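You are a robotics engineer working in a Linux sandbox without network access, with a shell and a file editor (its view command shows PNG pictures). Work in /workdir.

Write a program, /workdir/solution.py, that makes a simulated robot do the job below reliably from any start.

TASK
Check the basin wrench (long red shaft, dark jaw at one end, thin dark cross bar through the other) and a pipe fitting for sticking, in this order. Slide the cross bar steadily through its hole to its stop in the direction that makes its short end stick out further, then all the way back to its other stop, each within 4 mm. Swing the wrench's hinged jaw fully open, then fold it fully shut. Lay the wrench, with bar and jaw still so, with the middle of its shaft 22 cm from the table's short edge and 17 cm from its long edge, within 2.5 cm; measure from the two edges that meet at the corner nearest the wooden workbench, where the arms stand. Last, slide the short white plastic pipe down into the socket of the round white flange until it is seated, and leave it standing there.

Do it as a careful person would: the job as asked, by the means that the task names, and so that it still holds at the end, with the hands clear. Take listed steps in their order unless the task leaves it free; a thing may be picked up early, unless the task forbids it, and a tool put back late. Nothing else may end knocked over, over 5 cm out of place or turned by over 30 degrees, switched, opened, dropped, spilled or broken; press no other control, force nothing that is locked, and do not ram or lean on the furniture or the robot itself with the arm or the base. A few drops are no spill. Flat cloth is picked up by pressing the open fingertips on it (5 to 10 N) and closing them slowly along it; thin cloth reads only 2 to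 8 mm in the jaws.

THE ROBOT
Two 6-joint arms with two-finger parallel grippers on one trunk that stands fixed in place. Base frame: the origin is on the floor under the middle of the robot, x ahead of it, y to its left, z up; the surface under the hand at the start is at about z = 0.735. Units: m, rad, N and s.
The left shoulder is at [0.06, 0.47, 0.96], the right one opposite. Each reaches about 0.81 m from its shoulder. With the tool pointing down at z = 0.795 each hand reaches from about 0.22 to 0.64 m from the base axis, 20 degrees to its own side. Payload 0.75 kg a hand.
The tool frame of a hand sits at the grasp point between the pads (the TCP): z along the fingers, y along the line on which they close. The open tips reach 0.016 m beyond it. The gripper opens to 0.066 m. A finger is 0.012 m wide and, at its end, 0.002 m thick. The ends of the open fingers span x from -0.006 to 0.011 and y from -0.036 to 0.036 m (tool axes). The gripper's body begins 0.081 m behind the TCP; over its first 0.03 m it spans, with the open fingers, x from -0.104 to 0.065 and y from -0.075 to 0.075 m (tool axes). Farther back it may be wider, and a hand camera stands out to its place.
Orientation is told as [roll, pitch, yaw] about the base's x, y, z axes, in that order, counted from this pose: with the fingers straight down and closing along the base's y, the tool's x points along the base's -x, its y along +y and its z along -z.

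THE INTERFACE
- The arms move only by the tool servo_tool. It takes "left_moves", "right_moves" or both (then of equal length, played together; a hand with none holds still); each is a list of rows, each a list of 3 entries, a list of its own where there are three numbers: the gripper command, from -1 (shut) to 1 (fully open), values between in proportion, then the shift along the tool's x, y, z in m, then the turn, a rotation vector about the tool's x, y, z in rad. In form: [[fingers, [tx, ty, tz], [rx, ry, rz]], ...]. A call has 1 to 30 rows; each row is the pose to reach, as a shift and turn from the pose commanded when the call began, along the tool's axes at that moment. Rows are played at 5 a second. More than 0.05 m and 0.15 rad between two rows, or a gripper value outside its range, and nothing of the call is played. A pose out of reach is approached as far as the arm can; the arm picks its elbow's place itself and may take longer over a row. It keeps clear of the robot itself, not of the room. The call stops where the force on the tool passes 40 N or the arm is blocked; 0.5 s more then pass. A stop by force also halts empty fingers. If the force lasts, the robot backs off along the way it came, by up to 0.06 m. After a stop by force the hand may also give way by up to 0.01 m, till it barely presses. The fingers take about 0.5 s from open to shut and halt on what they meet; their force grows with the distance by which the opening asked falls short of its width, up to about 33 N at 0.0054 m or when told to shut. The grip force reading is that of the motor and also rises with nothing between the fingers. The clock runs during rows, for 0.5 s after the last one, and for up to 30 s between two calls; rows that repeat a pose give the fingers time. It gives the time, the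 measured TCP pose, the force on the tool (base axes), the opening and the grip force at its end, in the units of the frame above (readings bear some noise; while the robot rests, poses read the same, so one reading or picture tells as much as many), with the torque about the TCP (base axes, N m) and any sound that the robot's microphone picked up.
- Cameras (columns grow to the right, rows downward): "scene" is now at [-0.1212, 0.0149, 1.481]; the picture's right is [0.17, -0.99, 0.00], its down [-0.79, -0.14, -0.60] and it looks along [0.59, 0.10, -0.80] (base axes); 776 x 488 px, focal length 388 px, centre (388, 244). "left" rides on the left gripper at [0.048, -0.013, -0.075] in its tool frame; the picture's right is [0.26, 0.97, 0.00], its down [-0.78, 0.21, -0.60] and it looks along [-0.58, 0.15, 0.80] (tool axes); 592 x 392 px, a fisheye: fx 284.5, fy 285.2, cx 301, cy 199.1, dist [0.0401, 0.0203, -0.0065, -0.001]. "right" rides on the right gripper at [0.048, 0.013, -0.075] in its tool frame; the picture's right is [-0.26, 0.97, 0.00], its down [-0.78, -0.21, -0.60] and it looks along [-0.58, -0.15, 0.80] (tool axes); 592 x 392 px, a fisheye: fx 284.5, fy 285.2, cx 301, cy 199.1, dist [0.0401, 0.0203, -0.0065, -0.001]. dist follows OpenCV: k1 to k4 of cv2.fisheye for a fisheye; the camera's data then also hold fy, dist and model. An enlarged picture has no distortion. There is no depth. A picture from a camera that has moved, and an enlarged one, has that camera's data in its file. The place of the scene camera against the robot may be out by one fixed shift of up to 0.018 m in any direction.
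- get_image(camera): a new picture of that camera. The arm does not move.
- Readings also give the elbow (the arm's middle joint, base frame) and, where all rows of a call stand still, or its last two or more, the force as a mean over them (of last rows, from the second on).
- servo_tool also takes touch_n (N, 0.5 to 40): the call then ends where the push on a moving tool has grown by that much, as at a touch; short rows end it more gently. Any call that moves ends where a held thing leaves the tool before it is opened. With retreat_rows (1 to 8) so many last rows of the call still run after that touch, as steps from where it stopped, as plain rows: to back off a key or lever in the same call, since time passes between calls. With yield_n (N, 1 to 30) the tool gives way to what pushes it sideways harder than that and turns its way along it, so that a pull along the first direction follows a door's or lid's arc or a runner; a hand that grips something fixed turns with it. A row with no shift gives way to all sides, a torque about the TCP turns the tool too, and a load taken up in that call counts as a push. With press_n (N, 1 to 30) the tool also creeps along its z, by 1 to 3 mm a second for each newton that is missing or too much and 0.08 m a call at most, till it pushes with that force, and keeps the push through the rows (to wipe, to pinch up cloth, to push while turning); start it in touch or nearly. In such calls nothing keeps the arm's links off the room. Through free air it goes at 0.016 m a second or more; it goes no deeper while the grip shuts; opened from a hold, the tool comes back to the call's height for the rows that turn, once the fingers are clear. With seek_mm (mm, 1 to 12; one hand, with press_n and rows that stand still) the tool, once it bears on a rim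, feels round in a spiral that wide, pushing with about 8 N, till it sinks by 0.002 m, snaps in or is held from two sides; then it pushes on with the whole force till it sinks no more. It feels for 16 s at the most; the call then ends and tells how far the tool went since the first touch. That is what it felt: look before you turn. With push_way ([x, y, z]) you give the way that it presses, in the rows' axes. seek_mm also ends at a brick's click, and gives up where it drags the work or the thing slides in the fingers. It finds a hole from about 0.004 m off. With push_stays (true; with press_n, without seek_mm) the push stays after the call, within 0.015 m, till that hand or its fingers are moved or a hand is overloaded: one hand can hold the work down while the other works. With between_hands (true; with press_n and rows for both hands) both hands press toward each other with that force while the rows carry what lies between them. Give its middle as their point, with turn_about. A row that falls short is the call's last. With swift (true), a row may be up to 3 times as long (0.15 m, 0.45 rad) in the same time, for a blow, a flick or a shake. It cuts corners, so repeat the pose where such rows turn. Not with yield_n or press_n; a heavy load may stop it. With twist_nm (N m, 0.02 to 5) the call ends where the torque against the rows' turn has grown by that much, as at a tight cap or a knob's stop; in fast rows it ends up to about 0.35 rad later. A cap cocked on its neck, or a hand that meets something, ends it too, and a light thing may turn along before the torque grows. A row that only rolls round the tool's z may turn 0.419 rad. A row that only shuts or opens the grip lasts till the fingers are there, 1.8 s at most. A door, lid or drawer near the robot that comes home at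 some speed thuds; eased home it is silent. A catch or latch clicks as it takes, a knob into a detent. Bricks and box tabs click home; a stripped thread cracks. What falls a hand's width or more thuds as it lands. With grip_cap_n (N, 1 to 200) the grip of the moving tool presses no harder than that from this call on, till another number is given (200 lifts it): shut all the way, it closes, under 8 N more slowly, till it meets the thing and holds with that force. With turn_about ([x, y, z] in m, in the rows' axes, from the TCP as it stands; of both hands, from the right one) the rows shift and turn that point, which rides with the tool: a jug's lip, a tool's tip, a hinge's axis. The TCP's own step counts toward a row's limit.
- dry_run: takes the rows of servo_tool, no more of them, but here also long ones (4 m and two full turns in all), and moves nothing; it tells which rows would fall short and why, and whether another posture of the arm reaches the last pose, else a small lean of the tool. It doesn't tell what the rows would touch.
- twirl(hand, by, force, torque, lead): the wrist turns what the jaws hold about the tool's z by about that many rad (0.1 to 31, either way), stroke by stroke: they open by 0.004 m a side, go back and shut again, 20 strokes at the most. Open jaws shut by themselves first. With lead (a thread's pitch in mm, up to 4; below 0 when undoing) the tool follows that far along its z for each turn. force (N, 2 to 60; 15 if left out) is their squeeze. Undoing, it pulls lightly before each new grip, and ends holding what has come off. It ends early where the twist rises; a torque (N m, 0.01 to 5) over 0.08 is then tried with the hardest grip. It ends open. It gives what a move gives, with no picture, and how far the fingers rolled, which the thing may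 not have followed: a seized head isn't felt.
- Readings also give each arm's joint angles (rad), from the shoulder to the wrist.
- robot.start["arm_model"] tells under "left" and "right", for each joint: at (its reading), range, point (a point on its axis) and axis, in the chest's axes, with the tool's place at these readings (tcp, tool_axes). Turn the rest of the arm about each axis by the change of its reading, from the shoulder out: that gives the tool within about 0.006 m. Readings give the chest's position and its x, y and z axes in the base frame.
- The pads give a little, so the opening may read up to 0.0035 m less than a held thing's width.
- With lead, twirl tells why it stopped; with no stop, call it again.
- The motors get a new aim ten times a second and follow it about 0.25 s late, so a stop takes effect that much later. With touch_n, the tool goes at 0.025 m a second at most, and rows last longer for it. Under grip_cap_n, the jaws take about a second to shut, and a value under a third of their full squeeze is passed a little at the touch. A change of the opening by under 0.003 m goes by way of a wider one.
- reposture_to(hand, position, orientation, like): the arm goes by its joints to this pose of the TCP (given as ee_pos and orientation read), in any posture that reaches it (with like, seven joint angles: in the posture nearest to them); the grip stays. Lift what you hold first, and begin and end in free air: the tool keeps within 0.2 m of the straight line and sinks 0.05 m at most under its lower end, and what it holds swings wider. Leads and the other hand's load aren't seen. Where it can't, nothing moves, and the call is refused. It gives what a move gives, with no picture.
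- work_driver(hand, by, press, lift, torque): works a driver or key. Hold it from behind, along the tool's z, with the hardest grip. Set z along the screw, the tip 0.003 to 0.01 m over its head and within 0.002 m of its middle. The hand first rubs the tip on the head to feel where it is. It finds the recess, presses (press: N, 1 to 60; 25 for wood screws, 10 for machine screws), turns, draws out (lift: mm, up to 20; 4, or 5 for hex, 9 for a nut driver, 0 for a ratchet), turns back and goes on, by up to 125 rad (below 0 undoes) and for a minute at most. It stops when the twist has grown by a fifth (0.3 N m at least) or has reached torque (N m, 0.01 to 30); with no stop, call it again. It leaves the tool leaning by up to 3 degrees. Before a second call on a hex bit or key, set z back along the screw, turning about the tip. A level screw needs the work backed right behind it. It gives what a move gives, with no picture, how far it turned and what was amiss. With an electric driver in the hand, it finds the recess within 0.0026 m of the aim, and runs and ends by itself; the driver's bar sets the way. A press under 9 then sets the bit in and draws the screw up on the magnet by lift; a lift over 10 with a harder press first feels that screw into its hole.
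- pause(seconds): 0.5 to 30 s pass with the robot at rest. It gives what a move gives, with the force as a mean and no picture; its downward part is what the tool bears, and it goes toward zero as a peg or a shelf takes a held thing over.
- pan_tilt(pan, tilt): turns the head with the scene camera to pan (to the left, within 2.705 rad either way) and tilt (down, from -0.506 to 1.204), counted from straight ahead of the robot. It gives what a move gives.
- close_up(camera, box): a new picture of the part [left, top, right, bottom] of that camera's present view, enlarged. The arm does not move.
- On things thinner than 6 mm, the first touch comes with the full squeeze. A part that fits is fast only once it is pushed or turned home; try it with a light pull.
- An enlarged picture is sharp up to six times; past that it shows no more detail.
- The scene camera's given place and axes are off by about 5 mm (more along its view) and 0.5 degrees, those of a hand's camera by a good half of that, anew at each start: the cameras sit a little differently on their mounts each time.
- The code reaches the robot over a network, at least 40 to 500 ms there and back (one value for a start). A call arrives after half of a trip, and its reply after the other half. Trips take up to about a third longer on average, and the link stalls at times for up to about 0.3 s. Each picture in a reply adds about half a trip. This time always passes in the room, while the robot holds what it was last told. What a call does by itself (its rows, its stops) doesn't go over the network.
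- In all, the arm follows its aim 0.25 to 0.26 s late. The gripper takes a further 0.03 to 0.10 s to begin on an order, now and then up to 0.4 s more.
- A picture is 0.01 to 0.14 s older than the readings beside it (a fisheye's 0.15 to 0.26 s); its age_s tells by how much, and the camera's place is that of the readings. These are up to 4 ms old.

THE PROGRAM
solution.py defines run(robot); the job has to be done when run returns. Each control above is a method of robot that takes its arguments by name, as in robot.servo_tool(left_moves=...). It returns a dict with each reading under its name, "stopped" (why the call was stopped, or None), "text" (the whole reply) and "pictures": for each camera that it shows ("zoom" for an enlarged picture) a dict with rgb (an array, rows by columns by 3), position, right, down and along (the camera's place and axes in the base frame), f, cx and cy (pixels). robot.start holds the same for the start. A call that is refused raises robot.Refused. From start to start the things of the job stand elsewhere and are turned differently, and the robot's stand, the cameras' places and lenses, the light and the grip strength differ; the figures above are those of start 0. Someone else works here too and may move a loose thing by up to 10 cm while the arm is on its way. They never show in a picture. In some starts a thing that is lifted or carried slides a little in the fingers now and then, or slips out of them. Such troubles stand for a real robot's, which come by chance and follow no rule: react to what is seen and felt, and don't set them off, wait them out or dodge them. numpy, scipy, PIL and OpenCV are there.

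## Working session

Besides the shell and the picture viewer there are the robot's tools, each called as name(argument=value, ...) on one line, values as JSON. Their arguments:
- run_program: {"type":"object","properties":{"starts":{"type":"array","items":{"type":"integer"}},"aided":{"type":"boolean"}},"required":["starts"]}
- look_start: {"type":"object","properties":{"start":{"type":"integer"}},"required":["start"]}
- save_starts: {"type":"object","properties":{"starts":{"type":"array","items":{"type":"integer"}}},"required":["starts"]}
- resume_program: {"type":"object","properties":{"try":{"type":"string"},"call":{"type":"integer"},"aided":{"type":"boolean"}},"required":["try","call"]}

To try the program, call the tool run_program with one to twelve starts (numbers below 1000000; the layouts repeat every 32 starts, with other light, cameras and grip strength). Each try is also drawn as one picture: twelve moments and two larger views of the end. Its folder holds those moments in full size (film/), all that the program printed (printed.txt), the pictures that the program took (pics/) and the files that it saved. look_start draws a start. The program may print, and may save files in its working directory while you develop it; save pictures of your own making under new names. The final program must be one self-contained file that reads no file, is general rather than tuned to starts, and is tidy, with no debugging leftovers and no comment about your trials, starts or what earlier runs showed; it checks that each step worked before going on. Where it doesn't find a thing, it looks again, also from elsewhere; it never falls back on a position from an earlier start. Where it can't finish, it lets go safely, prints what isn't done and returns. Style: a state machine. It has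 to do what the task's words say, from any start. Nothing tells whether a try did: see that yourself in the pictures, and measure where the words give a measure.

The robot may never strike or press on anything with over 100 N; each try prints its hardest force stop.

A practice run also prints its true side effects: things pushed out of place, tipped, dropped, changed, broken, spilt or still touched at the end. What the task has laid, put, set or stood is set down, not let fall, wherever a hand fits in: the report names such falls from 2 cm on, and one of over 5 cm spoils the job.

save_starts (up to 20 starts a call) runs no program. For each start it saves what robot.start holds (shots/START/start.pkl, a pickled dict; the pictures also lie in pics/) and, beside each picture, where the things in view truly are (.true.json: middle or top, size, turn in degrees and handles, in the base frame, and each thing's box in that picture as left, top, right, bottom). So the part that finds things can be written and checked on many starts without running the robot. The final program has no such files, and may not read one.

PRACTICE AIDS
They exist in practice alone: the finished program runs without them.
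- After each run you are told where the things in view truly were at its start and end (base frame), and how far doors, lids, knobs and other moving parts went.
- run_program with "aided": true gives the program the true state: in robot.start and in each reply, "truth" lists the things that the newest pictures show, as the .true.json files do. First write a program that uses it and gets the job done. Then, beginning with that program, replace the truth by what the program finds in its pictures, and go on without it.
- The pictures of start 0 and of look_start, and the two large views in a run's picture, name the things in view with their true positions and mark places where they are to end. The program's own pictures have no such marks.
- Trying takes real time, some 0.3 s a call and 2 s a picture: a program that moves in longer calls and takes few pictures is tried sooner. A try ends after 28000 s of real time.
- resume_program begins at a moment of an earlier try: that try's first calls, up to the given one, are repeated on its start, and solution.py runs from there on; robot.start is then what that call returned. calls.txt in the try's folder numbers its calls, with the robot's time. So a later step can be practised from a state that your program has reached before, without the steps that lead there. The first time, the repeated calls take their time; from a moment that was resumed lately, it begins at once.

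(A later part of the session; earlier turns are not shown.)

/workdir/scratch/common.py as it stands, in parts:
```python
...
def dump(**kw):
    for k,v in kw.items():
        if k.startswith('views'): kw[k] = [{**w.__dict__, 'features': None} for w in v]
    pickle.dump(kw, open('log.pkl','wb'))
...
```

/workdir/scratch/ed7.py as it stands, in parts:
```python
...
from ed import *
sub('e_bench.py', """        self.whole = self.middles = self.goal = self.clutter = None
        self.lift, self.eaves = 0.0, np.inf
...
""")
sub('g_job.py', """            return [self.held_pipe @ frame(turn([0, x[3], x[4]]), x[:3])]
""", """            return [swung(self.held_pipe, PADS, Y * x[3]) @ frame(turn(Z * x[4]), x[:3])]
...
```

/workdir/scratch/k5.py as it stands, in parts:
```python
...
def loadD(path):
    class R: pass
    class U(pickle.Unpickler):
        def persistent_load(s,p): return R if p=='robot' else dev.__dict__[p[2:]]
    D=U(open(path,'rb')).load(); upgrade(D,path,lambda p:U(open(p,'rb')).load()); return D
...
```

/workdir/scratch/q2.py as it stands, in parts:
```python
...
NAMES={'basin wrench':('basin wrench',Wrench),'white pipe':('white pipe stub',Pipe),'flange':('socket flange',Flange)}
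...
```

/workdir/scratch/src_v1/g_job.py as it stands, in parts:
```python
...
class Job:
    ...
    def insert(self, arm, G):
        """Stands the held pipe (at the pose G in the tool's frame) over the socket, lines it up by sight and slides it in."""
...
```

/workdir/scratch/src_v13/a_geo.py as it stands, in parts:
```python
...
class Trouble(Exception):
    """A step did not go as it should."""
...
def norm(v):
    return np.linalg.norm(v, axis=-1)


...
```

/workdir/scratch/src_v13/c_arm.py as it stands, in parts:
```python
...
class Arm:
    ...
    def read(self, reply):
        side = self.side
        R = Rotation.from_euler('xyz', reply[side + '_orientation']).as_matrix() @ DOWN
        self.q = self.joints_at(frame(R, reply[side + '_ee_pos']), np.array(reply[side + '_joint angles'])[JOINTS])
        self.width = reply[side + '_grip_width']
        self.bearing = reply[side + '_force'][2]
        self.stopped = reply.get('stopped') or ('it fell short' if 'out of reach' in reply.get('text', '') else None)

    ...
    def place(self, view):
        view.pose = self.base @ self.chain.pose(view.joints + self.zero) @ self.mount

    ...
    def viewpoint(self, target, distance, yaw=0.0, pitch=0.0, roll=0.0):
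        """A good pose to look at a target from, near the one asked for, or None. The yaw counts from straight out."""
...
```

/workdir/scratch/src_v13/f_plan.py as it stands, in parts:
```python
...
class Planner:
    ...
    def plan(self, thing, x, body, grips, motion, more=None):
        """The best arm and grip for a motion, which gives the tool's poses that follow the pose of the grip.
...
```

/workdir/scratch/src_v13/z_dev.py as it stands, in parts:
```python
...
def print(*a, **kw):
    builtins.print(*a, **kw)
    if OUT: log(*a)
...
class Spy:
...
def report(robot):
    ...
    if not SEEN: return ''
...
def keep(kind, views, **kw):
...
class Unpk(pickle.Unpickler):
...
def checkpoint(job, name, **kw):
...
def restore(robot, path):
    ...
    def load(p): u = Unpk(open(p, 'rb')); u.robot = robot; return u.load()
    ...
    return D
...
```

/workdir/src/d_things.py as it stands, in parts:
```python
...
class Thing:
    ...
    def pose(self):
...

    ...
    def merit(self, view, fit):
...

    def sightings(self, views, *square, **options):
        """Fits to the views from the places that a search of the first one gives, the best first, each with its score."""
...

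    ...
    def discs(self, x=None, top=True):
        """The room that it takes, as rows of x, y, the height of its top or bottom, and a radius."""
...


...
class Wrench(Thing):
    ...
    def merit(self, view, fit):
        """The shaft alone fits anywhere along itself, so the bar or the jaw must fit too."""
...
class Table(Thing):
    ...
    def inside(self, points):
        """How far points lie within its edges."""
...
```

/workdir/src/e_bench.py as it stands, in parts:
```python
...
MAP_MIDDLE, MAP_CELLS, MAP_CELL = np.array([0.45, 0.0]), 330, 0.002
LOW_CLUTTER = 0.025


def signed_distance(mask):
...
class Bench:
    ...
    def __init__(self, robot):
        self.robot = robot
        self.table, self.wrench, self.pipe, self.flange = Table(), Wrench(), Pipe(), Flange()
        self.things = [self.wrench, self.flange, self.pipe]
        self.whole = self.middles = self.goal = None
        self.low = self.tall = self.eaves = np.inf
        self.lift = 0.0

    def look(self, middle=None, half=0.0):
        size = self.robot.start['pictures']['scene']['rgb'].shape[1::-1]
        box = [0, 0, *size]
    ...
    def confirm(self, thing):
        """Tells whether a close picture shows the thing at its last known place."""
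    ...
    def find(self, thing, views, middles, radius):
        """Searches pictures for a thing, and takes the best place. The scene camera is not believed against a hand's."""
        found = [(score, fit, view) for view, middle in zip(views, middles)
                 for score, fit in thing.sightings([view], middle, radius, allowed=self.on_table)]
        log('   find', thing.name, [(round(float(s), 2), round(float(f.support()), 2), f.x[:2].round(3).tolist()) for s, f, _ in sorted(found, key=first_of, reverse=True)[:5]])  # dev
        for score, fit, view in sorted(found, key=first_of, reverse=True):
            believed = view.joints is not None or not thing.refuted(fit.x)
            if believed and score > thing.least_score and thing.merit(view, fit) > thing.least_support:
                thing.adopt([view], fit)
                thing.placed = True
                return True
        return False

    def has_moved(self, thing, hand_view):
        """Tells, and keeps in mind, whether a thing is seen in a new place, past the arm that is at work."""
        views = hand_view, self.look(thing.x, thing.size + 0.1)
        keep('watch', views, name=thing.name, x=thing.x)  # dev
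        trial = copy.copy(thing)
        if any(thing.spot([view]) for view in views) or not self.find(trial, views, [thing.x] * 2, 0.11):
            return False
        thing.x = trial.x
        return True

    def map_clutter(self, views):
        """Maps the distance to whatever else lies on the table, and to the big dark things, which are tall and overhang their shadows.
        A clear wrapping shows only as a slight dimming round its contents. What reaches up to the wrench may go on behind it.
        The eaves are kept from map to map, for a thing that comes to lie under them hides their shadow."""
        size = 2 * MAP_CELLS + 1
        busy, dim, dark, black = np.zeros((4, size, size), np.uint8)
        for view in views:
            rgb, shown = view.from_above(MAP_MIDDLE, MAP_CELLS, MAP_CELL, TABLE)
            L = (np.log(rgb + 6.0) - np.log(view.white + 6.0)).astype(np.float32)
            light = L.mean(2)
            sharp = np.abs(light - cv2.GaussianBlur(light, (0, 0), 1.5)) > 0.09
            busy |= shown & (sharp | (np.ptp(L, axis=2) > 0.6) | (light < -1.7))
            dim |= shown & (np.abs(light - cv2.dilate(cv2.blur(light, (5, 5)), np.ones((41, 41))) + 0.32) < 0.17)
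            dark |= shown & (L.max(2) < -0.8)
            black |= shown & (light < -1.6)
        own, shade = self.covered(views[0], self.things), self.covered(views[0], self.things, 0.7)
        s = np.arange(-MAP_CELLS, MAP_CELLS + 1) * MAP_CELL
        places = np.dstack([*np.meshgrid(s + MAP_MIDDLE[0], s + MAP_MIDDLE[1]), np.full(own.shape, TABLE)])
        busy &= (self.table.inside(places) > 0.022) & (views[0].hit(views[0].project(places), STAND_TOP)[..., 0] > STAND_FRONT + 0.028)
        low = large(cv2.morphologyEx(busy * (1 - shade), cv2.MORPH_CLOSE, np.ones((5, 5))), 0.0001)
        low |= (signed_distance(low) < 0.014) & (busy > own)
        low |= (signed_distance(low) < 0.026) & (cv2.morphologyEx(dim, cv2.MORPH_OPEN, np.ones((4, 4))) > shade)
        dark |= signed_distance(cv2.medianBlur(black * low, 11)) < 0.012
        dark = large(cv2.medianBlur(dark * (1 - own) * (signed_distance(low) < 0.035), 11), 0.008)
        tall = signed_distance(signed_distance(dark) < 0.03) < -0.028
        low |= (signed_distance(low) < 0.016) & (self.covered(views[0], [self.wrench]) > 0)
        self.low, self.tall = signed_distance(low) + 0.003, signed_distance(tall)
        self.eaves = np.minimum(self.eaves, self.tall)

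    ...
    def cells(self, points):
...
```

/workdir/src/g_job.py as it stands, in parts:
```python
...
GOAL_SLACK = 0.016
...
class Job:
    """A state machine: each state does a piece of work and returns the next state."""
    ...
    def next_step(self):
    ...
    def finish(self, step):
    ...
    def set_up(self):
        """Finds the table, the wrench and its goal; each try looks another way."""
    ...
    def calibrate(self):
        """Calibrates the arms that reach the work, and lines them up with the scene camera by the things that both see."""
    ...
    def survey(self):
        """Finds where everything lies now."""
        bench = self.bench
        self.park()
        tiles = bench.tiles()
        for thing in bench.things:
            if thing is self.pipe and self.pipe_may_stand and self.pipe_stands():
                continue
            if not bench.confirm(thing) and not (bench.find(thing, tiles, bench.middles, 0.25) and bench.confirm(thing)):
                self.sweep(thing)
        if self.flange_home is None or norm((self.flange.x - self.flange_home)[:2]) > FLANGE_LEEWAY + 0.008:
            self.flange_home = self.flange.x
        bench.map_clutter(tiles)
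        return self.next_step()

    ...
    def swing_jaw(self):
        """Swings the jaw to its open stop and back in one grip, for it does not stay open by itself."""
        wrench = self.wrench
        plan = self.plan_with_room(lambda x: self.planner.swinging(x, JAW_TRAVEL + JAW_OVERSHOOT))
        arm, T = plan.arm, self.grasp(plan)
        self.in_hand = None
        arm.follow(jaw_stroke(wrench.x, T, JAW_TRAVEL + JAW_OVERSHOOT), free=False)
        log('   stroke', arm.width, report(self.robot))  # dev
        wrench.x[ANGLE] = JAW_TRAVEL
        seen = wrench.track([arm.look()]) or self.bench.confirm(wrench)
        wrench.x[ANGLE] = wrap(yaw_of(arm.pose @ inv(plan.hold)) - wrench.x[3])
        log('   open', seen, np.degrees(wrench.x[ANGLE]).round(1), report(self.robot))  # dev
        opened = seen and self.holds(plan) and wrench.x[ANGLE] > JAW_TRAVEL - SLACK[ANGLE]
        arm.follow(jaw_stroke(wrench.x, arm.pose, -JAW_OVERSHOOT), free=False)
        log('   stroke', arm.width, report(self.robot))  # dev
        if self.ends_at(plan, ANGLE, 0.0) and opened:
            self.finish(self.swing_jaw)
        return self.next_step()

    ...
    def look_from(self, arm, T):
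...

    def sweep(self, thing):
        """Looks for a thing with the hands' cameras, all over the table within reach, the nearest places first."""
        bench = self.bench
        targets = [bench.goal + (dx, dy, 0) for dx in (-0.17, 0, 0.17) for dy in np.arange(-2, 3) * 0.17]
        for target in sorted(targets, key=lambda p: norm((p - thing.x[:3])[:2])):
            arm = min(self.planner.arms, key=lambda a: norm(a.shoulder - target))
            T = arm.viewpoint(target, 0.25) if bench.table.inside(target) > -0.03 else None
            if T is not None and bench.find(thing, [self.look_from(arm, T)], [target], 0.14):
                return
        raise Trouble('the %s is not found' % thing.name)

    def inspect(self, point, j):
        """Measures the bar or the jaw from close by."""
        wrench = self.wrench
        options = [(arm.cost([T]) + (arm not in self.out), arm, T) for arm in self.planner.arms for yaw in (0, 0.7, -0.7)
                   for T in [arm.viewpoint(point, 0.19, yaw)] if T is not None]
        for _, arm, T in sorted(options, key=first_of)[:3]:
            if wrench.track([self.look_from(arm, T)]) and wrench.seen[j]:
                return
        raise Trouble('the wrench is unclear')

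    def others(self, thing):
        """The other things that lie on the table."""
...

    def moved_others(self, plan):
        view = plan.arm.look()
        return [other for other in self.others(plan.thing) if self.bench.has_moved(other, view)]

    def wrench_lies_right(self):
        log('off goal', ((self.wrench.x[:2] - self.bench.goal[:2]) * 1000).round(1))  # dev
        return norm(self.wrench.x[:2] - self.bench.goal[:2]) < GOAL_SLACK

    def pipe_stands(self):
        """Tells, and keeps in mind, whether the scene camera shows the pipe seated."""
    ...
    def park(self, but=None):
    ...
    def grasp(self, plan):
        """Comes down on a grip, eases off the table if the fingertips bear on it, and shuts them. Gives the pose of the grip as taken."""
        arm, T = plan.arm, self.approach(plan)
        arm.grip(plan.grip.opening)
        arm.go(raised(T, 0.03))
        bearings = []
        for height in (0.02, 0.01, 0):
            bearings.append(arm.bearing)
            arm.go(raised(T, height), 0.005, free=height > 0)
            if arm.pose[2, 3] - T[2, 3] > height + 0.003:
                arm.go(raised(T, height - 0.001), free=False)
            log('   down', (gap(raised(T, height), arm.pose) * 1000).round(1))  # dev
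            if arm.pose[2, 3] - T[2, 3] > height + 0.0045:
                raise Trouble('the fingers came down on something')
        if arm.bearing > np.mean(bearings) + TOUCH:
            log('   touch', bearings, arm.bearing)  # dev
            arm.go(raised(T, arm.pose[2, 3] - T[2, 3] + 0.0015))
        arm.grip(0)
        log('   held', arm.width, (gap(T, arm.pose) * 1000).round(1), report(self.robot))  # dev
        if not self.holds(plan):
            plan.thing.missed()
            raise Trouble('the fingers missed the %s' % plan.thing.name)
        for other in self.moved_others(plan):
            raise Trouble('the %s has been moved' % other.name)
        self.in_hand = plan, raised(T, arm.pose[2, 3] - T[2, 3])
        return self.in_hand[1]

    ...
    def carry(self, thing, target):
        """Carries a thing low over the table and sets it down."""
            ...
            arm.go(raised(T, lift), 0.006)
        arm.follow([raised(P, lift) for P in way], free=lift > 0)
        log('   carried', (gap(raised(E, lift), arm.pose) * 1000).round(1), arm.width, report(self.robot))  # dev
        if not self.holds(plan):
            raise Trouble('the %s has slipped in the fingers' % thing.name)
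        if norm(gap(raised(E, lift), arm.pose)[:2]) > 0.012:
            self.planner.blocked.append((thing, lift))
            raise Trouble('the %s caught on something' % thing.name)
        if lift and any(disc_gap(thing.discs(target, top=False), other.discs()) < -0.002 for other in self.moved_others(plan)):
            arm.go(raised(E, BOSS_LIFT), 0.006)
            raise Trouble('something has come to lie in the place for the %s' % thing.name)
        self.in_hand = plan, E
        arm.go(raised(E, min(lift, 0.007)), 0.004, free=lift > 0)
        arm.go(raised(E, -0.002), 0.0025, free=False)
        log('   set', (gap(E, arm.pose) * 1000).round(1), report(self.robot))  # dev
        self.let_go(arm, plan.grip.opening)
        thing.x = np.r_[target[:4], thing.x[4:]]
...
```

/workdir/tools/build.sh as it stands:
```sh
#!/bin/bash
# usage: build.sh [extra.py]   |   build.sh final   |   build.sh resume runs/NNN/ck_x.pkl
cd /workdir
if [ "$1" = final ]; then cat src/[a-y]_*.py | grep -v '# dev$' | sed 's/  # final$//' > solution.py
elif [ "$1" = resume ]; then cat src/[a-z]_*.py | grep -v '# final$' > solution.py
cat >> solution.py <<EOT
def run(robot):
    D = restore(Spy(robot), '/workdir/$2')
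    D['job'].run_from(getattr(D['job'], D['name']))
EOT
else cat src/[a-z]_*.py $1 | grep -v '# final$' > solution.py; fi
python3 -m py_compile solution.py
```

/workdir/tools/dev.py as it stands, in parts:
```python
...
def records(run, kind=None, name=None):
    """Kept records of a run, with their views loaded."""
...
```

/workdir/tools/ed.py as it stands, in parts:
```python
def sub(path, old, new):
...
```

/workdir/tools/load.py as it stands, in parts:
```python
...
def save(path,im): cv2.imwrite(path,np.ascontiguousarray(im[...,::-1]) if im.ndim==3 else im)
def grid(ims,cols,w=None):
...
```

```bash
cd /workdir && sed -n 1,30p scratch/k5.py; ls runs/076_start461/ck*; ls runs/068_start436/ck*
```

```text
import sys; sys.path.insert(0,'tools'); sys.path.insert(0,'scratch')
from k2 import *
def loadD(path):
    class R: pass
    class U(pickle.Unpickler):
        def persistent_load(s,p): return R if p=='robot' else dev.__dict__[p[2:]]
    D=U(open(path,'rb')).load(); upgrade(D,path,lambda p:U(open(p,'rb')).load()); return D
def marks_true(S):
    P={}
    def d(t,a=0): y=np.radians(t['yaw'])+a; return np.array([np.cos(y),np.sin(y)])
    if 'large screwdriver' in S: t=S['large screwdriver']; P['sd tip']=t['centre'][:2]+d(t)*0.112; P['sd mid']=t['centre'][:2]+d(t)*0.06
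    if 'spline roller' in S: t=S['spline roller']; P['roller']=t['centre'][:2]-d(t)*0.0955-d(t)*0.003
    if 'midget wrench pouch' in S:
        t=S['midget wrench pouch']
        for k,s in enumerate((1,-1)): P['pouch%d'%k]=t['centre'][:2]-d(t)*0.061+d(t,np.pi/2)*0.032*s
    if 'bagged supply tube' in S:
        t=S['bagged supply tube']
        for k,s in enumerate((-0.1,0,0.15)): P['bag%d'%k]=t['centre'][:2]+d(t)*s-d(t,np.pi/2)*0.029
    return P
def to_scene(job,S,p):
    t=S['basin wrench']; w=job.wrench.x
    return p+(w[:2]-t['centre'][:2])
if __name__=='__main__':
  rows=[]
  for run in sorted(glob.glob('runs/05[457]_*')+glob.glob('runs/04[68]_*')):
    f=sorted(glob.glob(run+'/ck_*slide_bar_out.pkl'))
    if not f: continue
    D=loadD(f[0]); job,S=D['job'],D['seen']; b=job.bench
    out={}
    for n,p in marks_true(S).items():
runs/076_start461/ck_050_survey.pkl
runs/076_start461/ck_056_slide_bar_out.pkl
runs/076_start461/ck_071_survey.pkl
runs/076_start461/ck_079_slide_bar_out.pkl
runs/076_start461/ck_097_slide_bar_back.pkl
runs/076_start461/ck_115_swing_jaw.pkl
runs/076_start461/ck_135_lay_wrench.pkl
runs/076_start461/ck_159_check_wrench.pkl
runs/076_start461/ck_161_survey.pkl
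runs/076_start461/ck_167_seat_pipe.pkl
runs/076_start461/ck_169_survey.pkl
runs/076_start461/ck_179_seat_pipe.pkl
runs/076_start461/ck_181_survey.pkl
runs/076_start461/ck_190_seat_pipe.pkl
runs/076_start461/ck_215_seat_pipe.pkl
runs/076_start461/ck_229_find_socket.pkl
runs/076_start461/ck_231_enter_socket.pkl
runs/076_start461/ck_236_push_home.pkl
runs/076_start461/ck_245_check_all.pkl
runs/068_start436/ck_050_survey.pkl
runs/068_start436/ck_056_slide_bar_out.pkl
runs/068_start436/ck_087_slide_bar_back.pkl
runs/068_start436/ck_101_swing_jaw.pkl
runs/068_start436/ck_118_lay_wrench.pkl
runs/068_start436/ck_136_check_wrench.pkl
runs/068_start436/ck_138_survey.pkl
runs/068_start436/ck_145_seat_pipe.pkl
runs/068_start436/ck_156_find_socket.pkl
runs/068_start436/ck_158_enter_socket.pkl
runs/068_start436/ck_163_push_home.pkl
runs/068_start436/ck_172_check_all.pkl
runs/068_start436/ck_175_survey.pkl
runs/068_start436/ck_183_seat_pipe.pkl
runs/068_start436/ck_195_survey.pkl
runs/068_start436/ck_203_seat_pipe.pkl
runs/068_start436/ck_215_survey.pkl
runs/068_start436/ck_223_seat_pipe.pkl
runs/068_start436/ck_235_survey.pkl
runs/068_start436/ck_243_seat_pipe.pkl
runs/068_start436/ck_255_survey.pkl
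runs/068_start436/ck_263_seat_pipe.pkl
runs/068_start436/ck_275_survey.pkl
runs/068_start436/ck_283_seat_pipe.pkl
runs/068_start436/ck_295_survey.pkl
runs/068_start436/ck_303_seat_pipe.pkl
```

```bash
cd /workdir && cat > scratch/q3.py <<'E'
import sys; sys.path.insert(0,'tools'); sys.path.insert(0,'scratch')
from k5 import *
ims=[]
for run,before,after in (('076_start461','167_seat_pipe',['179_seat_pipe','190_seat_pipe']),('068_start436','056_slide_bar_out',['145_seat_pipe'])):
    b=loadD(f'runs/{run}/ck_{before}.pkl')['job'].bench
    im=np.dstack([(b.low>0)*200+30]*3).astype(np.uint8); im[b.tall<0]=(120,40,40); im[(b.low>0)&(b.low<0.003)]=150
    for a in after:
        p=loadD(f'runs/{run}/ck_{a}.pkl')['job'].pipe
        c,r=b.cells(p.discs()).T
        print(run,a,p.x.round(3),(b.low[r,c]*1000).round(),(b.eaves[r,c]*1000).round())
        for x,y in zip(c,r): cv2.circle(im,(int(x),int(y)),5,(0,160,0),1)
    ims.append(im[150:560,170:500])
save('scratch/o.png',grid(ims,2))
E
python3 scratch/q3.py; sed -n 162,185p runs/076_start461/out.txt | cut -c1-200
```

```text
076_start461 179_seat_pipe [0.27  0.209 0.746 0.875] [-1. -3. -3. -4. -5. -7. -7. -7. -4.] [356. 347. 337. 330. 320. 310. 303. 293. 283.]
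076_start461 190_seat_pipe [ 0.46  -0.128  0.746  0.646] [15.  5.  1.  1.  6.  9. 10. 14. 14.] [ 20.  12.   2.  -3.  -7. -11. -12. -16. -16.]
068_start436 145_seat_pipe [ 0.474 -0.169  0.746 -0.851] [62. 52. 39. 28. 17.  5.  5. 15. 16.] [ 63.  54.  41.  30.  19.   7.  -4. -14. -17.]
   down [ 1.6  1.5 -0.1  5.9  2.6  0.8]
   down [0.9 1.5 0.5 0.5 0.  3.3]
   down [-1.2  1.3  0.5  0.9  1.2  3.4]
   held 0.0201 [-1.5  1.8  0.2  0.  -4.4  6.2] W 375,73,745 y92 t0 | 0.0003 | -0.0 | P 459,-133,746 y-141 t27 | F 438,71,751 y30 t0
   track basin wrench []
   track basin wrench [(0.43, 0.76, [0.0, 0.0, 0.0, 2.0])]
   track flange []
   track flange [(0.48, 0.91, [1.0, 0.0, 0.0, 0.0])]
   lifted 0.018 [-0.2  1.1  1.   0.3 -0.7  5.1] W 375,73,745 y92 t0 | 0.0003 | -0.0 | P 460,-134,765 y-142 t27 | F 438,71,751 y30 t0
   carried [-0.5  0.2 -0.4  0.3  3.9 -6.2] 0.02 W 375,73,745 y92 t0 | 0.0003 | -0.0 | P 418,-96,763 y-165 t27 | F 438,71,751 y30 t0
   track basin wrench [(0.34, 0.61, [1.0, 1.0, 0.0, -19.0])]
   track flange []
   track flange [(0.52, 0.91, [1.0, 0.0, 0.0, 0.0])]
   set [-0.4 -1.   0.1  0.4 -0.2 -1.6] W 375,73,745 y92 t0 | 0.0003 | -0.0 | P 418,-97,746 y-165 t27 | F 438,71,751 y30 t0
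   track white pipe [(0.6, 0.94, [1.0, -5.0, 0.0, 13.0])]
== seat_pipe W 375,73,745 y92 t0 | 0.0003 | -0.0 | P 418,-97,746 y-165 t27 | F 438,71,751 y30 t0
plan white pipe 0 1.78 right [ 54.  39. 103. -57.  24.  90.]
   track white pipe [(0.34, 0.85, [1.0, -0.0, 0.0, -2.0])]
   down [ 0.4  1.3  1.1  5.  -1.6 -0.3]
   down [-0.3  0.7 -1.1 -1.8  1.4  4.2]
   down [-0.4  1.2  0.   2.   1.3  5.4]
   held 0.02 [-0.3  1.3 -0.1  2.   1.3  5.4] W 375,73,745 y92 t0 | 0.0003 | -0.0 | P 418,-96,746 y-166 t30 | F 438,71,751 y30 t0
   track basin wrench [(0.42, 0.77, [2.0, 1.0, 0.0, -2.0])]
   track flange [(0.06, 0.49, [10.0, -9.0, 0.0, 0.0])]
```

View /workdir/scratch/o.png

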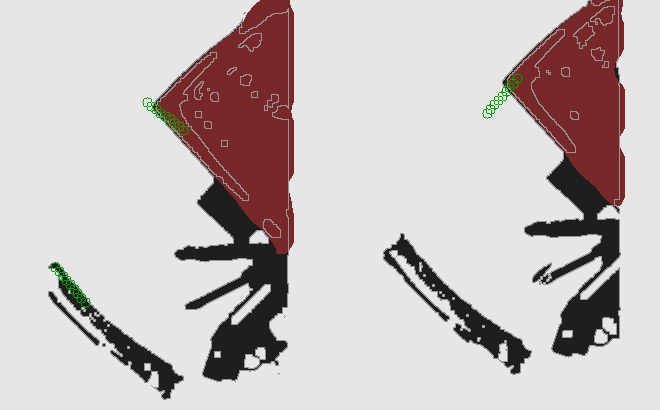

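```bash
cd /workdir && cat > scratch/q4.py <<'E'
import sys; sys.path.insert(0,'tools'); sys.path.insert(0,'scratch')
from q2 import *
def work(run):
    rows=[]
    for r in records(run,'watch'):
        if r['name']=='basin wrench': continue
        tn,C=NAMES[r['name']]; th=C(); th.x=r['x']
        for k,v in enumerate(r['views']):
            for score,fit in th.sightings([v],th.x,0.11):
                m=th.merit(v,fit)
                if score>th.least_score and m>th.least_support:
                    d=th.pose[:2,:2].T@(fit.x-th.x)[:2]
                    rows.append((r['name'],k,round(float(score),2),round(float(m),2),(d*1000).round().tolist(),r['run'][9:],os.path.basename(v.path)[:3]))
    return rows
if __name__=='__main__':
    from multiprocessing import Pool
    runs=[os.path.basename(p) for p in sorted(glob.glob('runs/'+sys.argv[1]+'*'))]
    rows=sum(Pool(2).map(work,runs,1),[])
    for n in ('white pipe','flange'):
        for k in (0,1):
            R=[r for r in rows if r[0]==n and r[1]==k]
            best={}
            for r in R:
                if norm(r[4])<20: best[r[5:]]=max(best.get(r[5:],0),r[2])
            print(n,k,'true',len(best),np.percentile(list(best.values()),[0,10,25,50]).round(2))
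            print('   false',sorted([r[2:] for r in R if norm(r[4])>=20],reverse=True)[:8], sum(norm(r[4])>=20 for r in R))
E
time OMP_NUM_THREADS=1 OPENBLAS_NUM_THREADS=1 python3 scratch/q4.py 076_
```

```text
white pipe 0 true 10 [0.19 0.23 0.29 0.42]
   false [(0.51, 0.77, [-27.0, 0.0], '430', '222'), (0.5, 0.77, [-27.0, 0.0], '430', '222'), (0.49, 0.78, [-26.0, 0.0], '430', '222'), (0.47, 0.78, [-26.0, 0.0], '430', '222'), (0.43, 0.94, [-19.0, 10.0], '445', '083'), (0.4, 0.92, [-85.0, -29.0], '257', '082'), (0.4, 0.84, [42.0, 15.0], '357', '098'), (0.38, 0.84, [38.0, 59.0], '420', '179')] 38
white pipe 1 true 61 [0.2  0.32 0.34 0.4 ]
   false [(0.48, 0.86, [48.0, -2.0], '124', '118'), (0.48, 0.85, [48.0, -2.0], '124', '145'), (0.45, 0.84, [48.0, -2.0], '124', '099'), (0.42, 0.82, [-29.0, 0.0], '357', '100'), (0.42, 0.75, [52.0, -1.0], '124', '151'), (0.36, 0.85, [48.0, -2.0], '124', '145'), (0.36, 0.85, [48.0, -2.0], '124', '118'), (0.35, 0.84, [49.0, -2.0], '124', '099')] 20
flange 0 true 27 [0.34 0.4  0.42 0.47]
   false [(0.48, 0.82, [50.0, -81.0], '124', '182'), (0.41, 0.87, [52.0, -77.0], '124', '182'), (0.38, 0.71, [50.0, -75.0], '216', '236'), (0.35, 0.63, [-7.0, -115.0], '216', '236'), (0.33, 0.71, [49.0, -75.0], '216', '236')] 5
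flange 1 true 59 [0.33 0.39 0.52 0.6 ]
   false [] 0
real	1m8.896s
user	2m12.725s
sys	0m2.058s
```

```bash
cd /workdir && python3 - <<'E'
import sys,re; sys.path.insert(0,'tools')
from ed import *
s=open('src/e_bench.py').read()
a=s.index('    def has_moved('); b=s.index('    def map_clutter(')
s=s[:a]+'''    def new_place(self, thing, hand_view):
        """Where a thing seems to have been moved to, as seen past the arm at work; else None. Each such place is told only once.
        In the hand's own view, shadows pass for the pipe too easily."""
        view = self.look(thing.x, thing.size + STRAY)
        keep('watch', [hand_view, view], name=thing.name, x=thing.x)  # dev
        if any(fit and norm((fit.x - thing.x)[:2]) < 0.015 for fit in map(thing.spot, ([view], [hand_view]))):
            return None
        trial, views = copy.copy(thing), [view] if thing is self.pipe else [view, hand_view]
        if self.find(trial, views, [thing.x] * 2, STRAY) and min(norm(trial.x[:2] - x[:2]) for x in [thing.x] + self.told) > 0.02:
            self.told.append(trial.x)
            return trial.x
        return None

'''+s[b:]
open('src/e_bench.py','w').write(s)
sub('e_bench.py', '''LOW_CLUTTER = 0.025
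''', '''LOW_CLUTTER = 0.025
STRAY = 0.11
''')
sub('e_bench.py', '''        self.lift = 0.0

    def look(''', '''        self.lift = 0.0
        self.told = []

    def look(''')
sub('g_job.py', '''    def moved_others(self, plan):
        view = plan.arm.look()
        return [other for other in self.others(plan.thing) if self.bench.has_moved(other, view)]
''', '''    def strays(self, plan):
        """Those things beside the one in hand that have left their places, with where they are seen now."""
        view = plan.arm.look()
        return [(other, x) for other in self.others(plan.thing) for x in [self.bench.new_place(other, view)] if x is not None]
''')
sub('g_job.py', '''        for other in self.moved_others(plan):
            raise Trouble('the %s has been moved' % other.name)
''', '''        if self.strays(plan):
            self.planner.tried.pop()
            raise Trouble('something near the %s has been moved' % plan.thing.name)
''')
sub('g_job.py', '''other.discs()) < -0.002 for other in self.moved_others(plan)):''', '''other.discs(x)) < -0.002 for other, x in self.strays(plan)):''')
sub('g_job.py', '''            if not bench.confirm(thing) and not (bench.find(thing, tiles, bench.middles, 0.25) and bench.confirm(thing)):
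                self.sweep(thing)
''', '''            self.locate(thing, tiles)
''')
sub('g_job.py', '''            if thing is self.pipe and self.pipe_may_stand and self.pipe_stands():
                continue
            self.locate(thing, tiles)
''', '''            if not (thing is self.pipe and self.pipe_may_stand and self.pipe_stands()):
                self.locate(thing, tiles)
''')
s=open('src/g_job.py').read()
a=s.index('    def sweep('); b=s.index('    def inspect(')
s=s[:a]+'''    def locate(self, thing, tiles):
        """Looks for a thing round its last place and then all over the table, each time with the scene camera before the hands'."""
        bench, last = self.bench, thing.x[:3]
        if thing.placed and (bench.confirm(thing) or bench.find(thing, [bench.look(last, thing.size + STRAY)], [last], STRAY) and bench.confirm(thing)
                             or self.seek(thing, last)):
            return
        if bench.find(thing, tiles, bench.middles, 0.25) and bench.confirm(thing):
            return
        targets = [bench.goal + (dx, dy, 0) for dx in (-0.17, 0, 0.17) for dy in np.arange(-2, 3) * 0.17]
        if not any(self.seek(thing, target) for target in sorted(targets, key=lambda p: norm((p - last)[:2]))):
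            raise Trouble('the %s is not found' % thing.name)

    def seek(self, thing, target):
        """Tells whether a hand's camera finds a thing near a place."""
        arm = min(self.planner.arms, key=lambda a: norm(a.shoulder - target))
        T = arm.viewpoint(target, 0.25) if self.bench.table.inside(target) > -0.03 else None
        return T is not None and self.bench.find(thing, [self.look_from(arm, T)], [target], 0.14)

'''+s[b:]
open('src/g_job.py','w').write(s)
E
grep -n "sweep" src/*.py
```

```text
(no output)
```

```bash
cd /workdir && python3 - <<'E'
import sys,re; sys.path.insert(0,'tools')
from ed import *
s=open('src/g_job.py').read()
a=s.index('    def locate('); b=s.index('    def inspect(')
s=s[:a]+'''    def locate(self, thing, tiles):
        """Looks for a thing with the scene camera, then with the hands' all over the table within reach, from its last place outward."""
        bench, last = self.bench, thing.x[:3]
        if bench.confirm(thing) or (bench.find(thing, tiles, bench.middles, 0.25) and bench.confirm(thing)):
            return
        targets = [last] * thing.placed + [bench.goal + (dx, dy, 0) for dx in (-0.17, 0, 0.17) for dy in np.arange(-2, 3) * 0.17]
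        for target in sorted(targets, key=lambda p: norm((p - last)[:2])):
            arm = min(self.planner.arms, key=lambda a: norm(a.shoulder - target))
            T = arm.viewpoint(target, 0.25) if bench.table.inside(target) > -0.03 else None
            if T is not None and bench.find(thing, [self.look_from(arm, T)], [target], 0.14):
                return
        thing.placed = False
        raise Trouble('the %s is not found' % thing.name)

'''+s[b:]
open('src/g_job.py','w').write(s)
sub('e_bench.py', '''takes the best place. The scene camera is not believed against a hand's."""''', '''takes the best place. The scene camera is not believed against a hand's,
        and far from its last place the thing must show more clearly."""''')
sub('e_bench.py', '''            if believed and score > thing.least_score and''', '''            far = thing.placed and norm((fit.x - thing.x)[:2]) > STRAY
            if believed and score > thing.least_score + 0.08 * far and''')
sub('g_job.py', '''            self.finish(self.swing_jaw)
        return self.next_step()''', '''            self.finish(self.swing_jaw)
        return self.survey''')
sub('g_job.py', '''        return norm(self.wrench.x[:2] - self.bench.goal[:2]) < GOAL_SLACK
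''', '''        return norm(self.wrench.x[:2] - self.bench.goal[:2]) < GOAL_SLACK
''')
E
cat > scratch/e40.py <<'E'
def run(robot):
    robot = Spy(robot)
    robot.servo_tool(left_moves=[[0, [0, 0, 0], [0, 0, 0]]] * 4 + [[0, [0, 0, -0.015 * k], [0, 0, 0]] for k in range(1, 7)] + [[1, [0, 0, -0.09], [0, 0, 0]]] * 3)
    start = dict(robot.last); start['arm_model'] = pickle.load(open('/workdir/scratch/arm_model.pkl', 'rb'))
    start['pictures'] = {c: robot.get_image(camera=c)['pictures'][c] for c in ('scene', 'left', 'right')}
    robot.start = start
    job = Job(robot)
    job.set_up(); job.calibrate(); job.survey()
    checkpoint(job, 'survey')
    print(robot.n, report(robot))
    job.carry(job.flange, job.flange.x + [0.033, -0.008, 0, 0])
    job.park(); job.bench.look()
    print(report(robot))
E
python3 - <<'E'
import sys; sys.path.insert(0,'tools'); sys.path.insert(0,'scratch')
from k5 import *
D=loadD('runs/076_start461/ck_050_survey.pkl'); pickle.dump(D['start']['arm_model'],open('scratch/arm_model.pkl','wb'))
E
tools/build.sh scratch/e40.py
```

```text
(no output)
```

resume_program(try="073_start461", call=109, aided=true)

```text
start 461: the program ran to its end; ended at 412 s after 86 calls; force stops 0; side effects: floor flange was pushed out of place; picture: runs/077_start461/film.png
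truly, at the start (base frame, m): wrench cross bar middle [0.231, 0.023, 0.744], slid to 0.008 (shut 0.0, open 0.03); wrench jaw middle [0.45, 0.19, 0.746], turned to 0.2 degrees (shut 0.0, open 60.0); basin wrench middle [0.342, 0.094, 0.745], turned 46.0 degrees; white pipe stub middle [0.438, -0.064, 0.746], turned -138.0 degrees; socket flange middle [0.438, 0.071, 0.751], turned 30.0 degrees; bagged supply tube middle [0.344, 0.286, 0.745], turned 43.0 degrees; brad box middle [0.569, 0.353, 0.746], turned 108.0 degrees; large roller wheel middle [0.501, 0.14, 0.747], turned to 0.7 degrees (shut 0.0, open 360.0); solder spool middle [0.645, 0.325, 0.756], turned 5.0 degrees; torpedo level middle [0.647, 0.234, 0.747], turned 136.0 degrees; spline roller middle [0.59, 0.135, 0.747], turned -3.0 degrees; rubber eraser block middle [0.517, -0.142, 0.747], turned 35.0 degrees; large screwdriver middle [0.604, 0.193, 0.748], turned 153.0 degrees; square key middle [0.544, -0.14, 0.742], turned -56.0 degrees; bagged drain plug middle [0.73, 0.245, 0.775], turned -45.0 degrees; rubber stopper middle [0.539, -0.167, 0.746], turned 45.0 degrees
truly, at the end (base frame, m): wrench cross bar middle [0.23, 0.029, 0.744], slid to 0.0004 (shut 0.0, open 0.03); wrench jaw middle [0.453, 0.193, 0.746], turned to 0.0 degrees (shut 0.0, open 60.0); basin wrench middle [0.346, 0.097, 0.745], turned 47.0 degrees; white pipe stub middle [0.438, -0.064, 0.746], turned -138.0 degrees; socket flange middle [0.409, 0.01, 0.751], turned 32.0 degrees; bagged supply tube middle [0.344, 0.286, 0.745], turned 43.0 degrees; left tool box latch middle [0.701, -0.408, 0.924], turned to 84.0 degrees (shut 0.0, open 100.0)
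truly, parts that move: wrench cross bar slides from 0 (shut) to 30 (open) mm: 8 at the start, 0.4 to 8 on the way, 0.4 at the end; wrench jaw turns from 0 (shut) to 60 (open) degrees: 0.2 at the start, 0 to 0.2 on the way, 0 at the end; large roller wheel turns from 0 (shut) to 360 (open) degrees: 0.7 at the start, 0.7 to 0.7 on the way, 0.7 at the end; left tool box latch turns from 0 (shut) to 100 (open) degrees: 84 at the start, 84 to 84 on the way, 84 at the end; small roller wheel turns from 0 (shut) to 360 (open) degrees: 0.4 at the start, 0.4 to 0.4 on the way, 0.4 at the end
60 W 346,97,745 y47 t0 | 0.0004 | 0.0 | P 438,-64,746 y-138 t0 | F 374,20,751 y32 t0
W 346,97,745 y47 t0 | 0.0004 | 0.0 | P 438,-64,746 y-138 t0 | F 409,10,751 y32 t0
```

```bash
cd /workdir && ls runs/077_start461/ck*; sed -n 1,3p runs/077_start461/calls.txt; tail -2 runs/077_start461/calls.txt; cat > scratch/e41.py <<'E'
def run(robot):
    D = restore(Spy(robot), '/workdir/runs/077_start461/ck_060_survey.pkl')
    job = D['job']
    job.carry(job.flange, job.flange.x + [0.056, 0.036, 0, 0])
    job.park(); job.bench.look()
    print(report(job.robot))
E
tools/build.sh scratch/e41.py
```

```text
runs/077_start461/ck_060_survey.pkl
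1 3.1 s servo_tool
2 8.6 s servo_tool
3 10.0 s pan_tilt
194 411.4 s servo_tool
195 411.6 s close_up
```

resume_program(try="077_start461", call=169, aided=true)

```text
start 461: the program ran to its end; ended at 412 s after 26 calls; force stops 0; side effects: none; picture: runs/078_start461/film.png
truly, at the start (base frame, m): wrench cross bar middle [0.231, 0.023, 0.744], slid to 0.008 (shut 0.0, open 0.03); wrench jaw middle [0.45, 0.19, 0.746], turned to 0.2 degrees (shut 0.0, open 60.0); basin wrench middle [0.342, 0.094, 0.745], turned 46.0 degrees; white pipe stub middle [0.438, -0.064, 0.746], turned -138.0 degrees; socket flange middle [0.438, 0.071, 0.751], turned 30.0 degrees; bagged supply tube middle [0.344, 0.286, 0.745], turned 43.0 degrees; brad box middle [0.569, 0.353, 0.746], turned 108.0 degrees; large roller wheel middle [0.501, 0.14, 0.747], turned to 0.7 degrees (shut 0.0, open 360.0); solder spool middle [0.645, 0.325, 0.756], turned 5.0 degrees; torpedo level middle [0.647, 0.234, 0.747], turned 136.0 degrees; spline roller middle [0.59, 0.135, 0.747], turned -3.0 degrees; rubber eraser block middle [0.517, -0.142, 0.747], turned 35.0 degrees; large screwdriver middle [0.604, 0.193, 0.748], turned 153.0 degrees; square key middle [0.544, -0.14, 0.742], turned -56.0 degrees; bagged drain plug middle [0.73, 0.245, 0.775], turned -45.0 degrees; rubber stopper middle [0.539, -0.167, 0.746], turned 45.0 degrees
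truly, at the end (base frame, m): wrench cross bar middle [0.23, 0.029, 0.744], slid to 0.0004 (shut 0.0, open 0.03); wrench jaw middle [0.453, 0.193, 0.746], turned to 0.0 degrees (shut 0.0, open 60.0); basin wrench middle [0.346, 0.097, 0.745], turned 47.0 degrees; white pipe stub middle [0.438, -0.064, 0.746], turned -138.0 degrees; socket flange middle [0.431, 0.054, 0.751], turned 32.0 degrees; bagged supply tube middle [0.344, 0.286, 0.745], turned 43.0 degrees; left tool box latch middle [0.701, -0.408, 0.924], turned to 84.0 degrees (shut 0.0, open 100.0)
truly, parts that move: wrench cross bar slides from 0 (shut) to 30 (open) mm: 8 at the start, 0.4 to 8 on the way, 0.4 at the end; wrench jaw turns from 0 (shut) to 60 (open) degrees: 0.2 at the start, 0 to 0.2 on the way, 0 at the end; large roller wheel turns from 0 (shut) to 360 (open) degrees: 0.7 at the start, 0.7 to 0.7 on the way, 0.7 at the end; left tool box latch turns from 0 (shut) to 100 (open) degrees: 84 at the start, 84 to 84 on the way, 84 at the end
W 346,97,745 y47 t0 | 0.0004 | 0.0 | P 438,-64,746 y-138 t0 | F 431,54,751 y32 t0
```

```bash
cd /workdir && sed -i 's/\[0.056, 0.036, 0, 0\]/[0.012, -0.020, 0, 0]/' scratch/e41.py && tools/build.sh scratch/e41.py
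```

```text
(no output)
```

resume_program(try="077_start461", call=169, aided=true)

```text
start 461: the program ran to its end; ended at 411 s after 26 calls; force stops 0; side effects: floor flange was pushed out of place; picture: runs/079_start461/film.png
truly, at the start (base frame, m): wrench cross bar middle [0.231, 0.023, 0.744], slid to 0.008 (shut 0.0, open 0.03); wrench jaw middle [0.45, 0.19, 0.746], turned to 0.2 degrees (shut 0.0, open 60.0); basin wrench middle [0.342, 0.094, 0.745], turned 46.0 degrees; white pipe stub middle [0.438, -0.064, 0.746], turned -138.0 degrees; socket flange middle [0.438, 0.071, 0.751], turned 30.0 degrees; bagged supply tube middle [0.344, 0.286, 0.745], turned 43.0 degrees; brad box middle [0.569, 0.353, 0.746], turned 108.0 degrees; large roller wheel middle [0.501, 0.14, 0.747], turned to 0.7 degrees (shut 0.0, open 360.0); solder spool middle [0.645, 0.325, 0.756], turned 5.0 degrees; torpedo level middle [0.647, 0.234, 0.747], turned 136.0 degrees; spline roller middle [0.59, 0.135, 0.747], turned -3.0 degrees; rubber eraser block middle [0.517, -0.142, 0.747], turned 35.0 degrees; large screwdriver middle [0.604, 0.193, 0.748], turned 153.0 degrees; square key middle [0.544, -0.14, 0.742], turned -56.0 degrees; bagged drain plug middle [0.73, 0.245, 0.775], turned -45.0 degrees; rubber stopper middle [0.539, -0.167, 0.746], turned 45.0 degrees
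truly, at the end (base frame, m): wrench cross bar middle [0.23, 0.029, 0.744], slid to 0.0004 (shut 0.0, open 0.03); wrench jaw middle [0.453, 0.193, 0.746], turned to 0.0 degrees (shut 0.0, open 60.0); basin wrench middle [0.346, 0.097, 0.745], turned 47.0 degrees; white pipe stub middle [0.438, -0.064, 0.746], turned -138.0 degrees; socket flange middle [0.388, -0.003, 0.751], turned 32.0 degrees; bagged supply tube middle [0.344, 0.286, 0.745], turned 43.0 degrees; left tool box latch middle [0.701, -0.408, 0.924], turned to 84.0 degrees (shut 0.0, open 100.0)
truly, parts that move: wrench cross bar slides from 0 (shut) to 30 (open) mm: 8 at the start, 0.4 to 8 on the way, 0.4 at the end; wrench jaw turns from 0 (shut) to 60 (open) degrees: 0.2 at the start, 0 to 0.2 on the way, 0 at the end; large roller wheel turns from 0 (shut) to 360 (open) degrees: 0.7 at the start, 0.7 to 0.7 on the way, 0.7 at the end; left tool box latch turns from 0 (shut) to 100 (open) degrees: 84 at the start, 84 to 84 on the way, 84 at the end
W 346,97,745 y47 t0 | 0.0004 | 0.0 | P 438,-64,746 y-138 t0 | F 388,-3,751 y32 t0
```

```bash
cd /workdir && sed -i 's/\[0.012, -0.020, 0, 0\]/[0.005, -0.009, 0, 0]/' scratch/e41.py && tools/build.sh scratch/e41.py
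```

```text
(no output)
```

resume_program(try="077_start461", call=169, aided=true)

```text
start 461: the program ran to its end; ended at 412 s after 26 calls; force stops 0; side effects: none; picture: runs/080_start461/film.png
truly, at the start (base frame, m): wrench cross bar middle [0.231, 0.023, 0.744], slid to 0.008 (shut 0.0, open 0.03); wrench jaw middle [0.45, 0.19, 0.746], turned to 0.2 degrees (shut 0.0, open 60.0); basin wrench middle [0.342, 0.094, 0.745], turned 46.0 degrees; white pipe stub middle [0.438, -0.064, 0.746], turned -138.0 degrees; socket flange middle [0.438, 0.071, 0.751], turned 30.0 degrees; bagged supply tube middle [0.344, 0.286, 0.745], turned 43.0 degrees; brad box middle [0.569, 0.353, 0.746], turned 108.0 degrees; large roller wheel middle [0.501, 0.14, 0.747], turned to 0.7 degrees (shut 0.0, open 360.0); solder spool middle [0.645, 0.325, 0.756], turned 5.0 degrees; torpedo level middle [0.647, 0.234, 0.747], turned 136.0 degrees; spline roller middle [0.59, 0.135, 0.747], turned -3.0 degrees; rubber eraser block middle [0.517, -0.142, 0.747], turned 35.0 degrees; large screwdriver middle [0.604, 0.193, 0.748], turned 153.0 degrees; square key middle [0.544, -0.14, 0.742], turned -56.0 degrees; bagged drain plug middle [0.73, 0.245, 0.775], turned -45.0 degrees; rubber stopper middle [0.539, -0.167, 0.746], turned 45.0 degrees
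truly, at the end (base frame, m): wrench cross bar middle [0.23, 0.029, 0.744], slid to 0.0004 (shut 0.0, open 0.03); wrench jaw middle [0.453, 0.193, 0.746], turned to 0.0 degrees (shut 0.0, open 60.0); basin wrench middle [0.346, 0.097, 0.745], turned 47.0 degrees; white pipe stub middle [0.438, -0.064, 0.746], turned -138.0 degrees; socket flange middle [0.379, 0.009, 0.751], turned 32.0 degrees; bagged supply tube middle [0.344, 0.286, 0.745], turned 43.0 degrees; left tool box latch middle [0.701, -0.408, 0.924], turned to 84.0 degrees (shut 0.0, open 100.0)
truly, parts that move: wrench cross bar slides from 0 (shut) to 30 (open) mm: 8 at the start, 0.4 to 8 on the way, 0.4 at the end; wrench jaw turns from 0 (shut) to 60 (open) degrees: 0.2 at the start, 0 to 0.2 on the way, 0 at the end; large roller wheel turns from 0 (shut) to 360 (open) degrees: 0.7 at the start, 0.7 to 0.7 on the way, 0.7 at the end; left tool box latch turns from 0 (shut) to 100 (open) degrees: 84 at the start, 84 to 84 on the way, 84 at the end
W 346,97,745 y47 t0 | 0.0004 | 0.0 | P 438,-64,746 y-138 t0 | F 379,9,751 y32 t0
```

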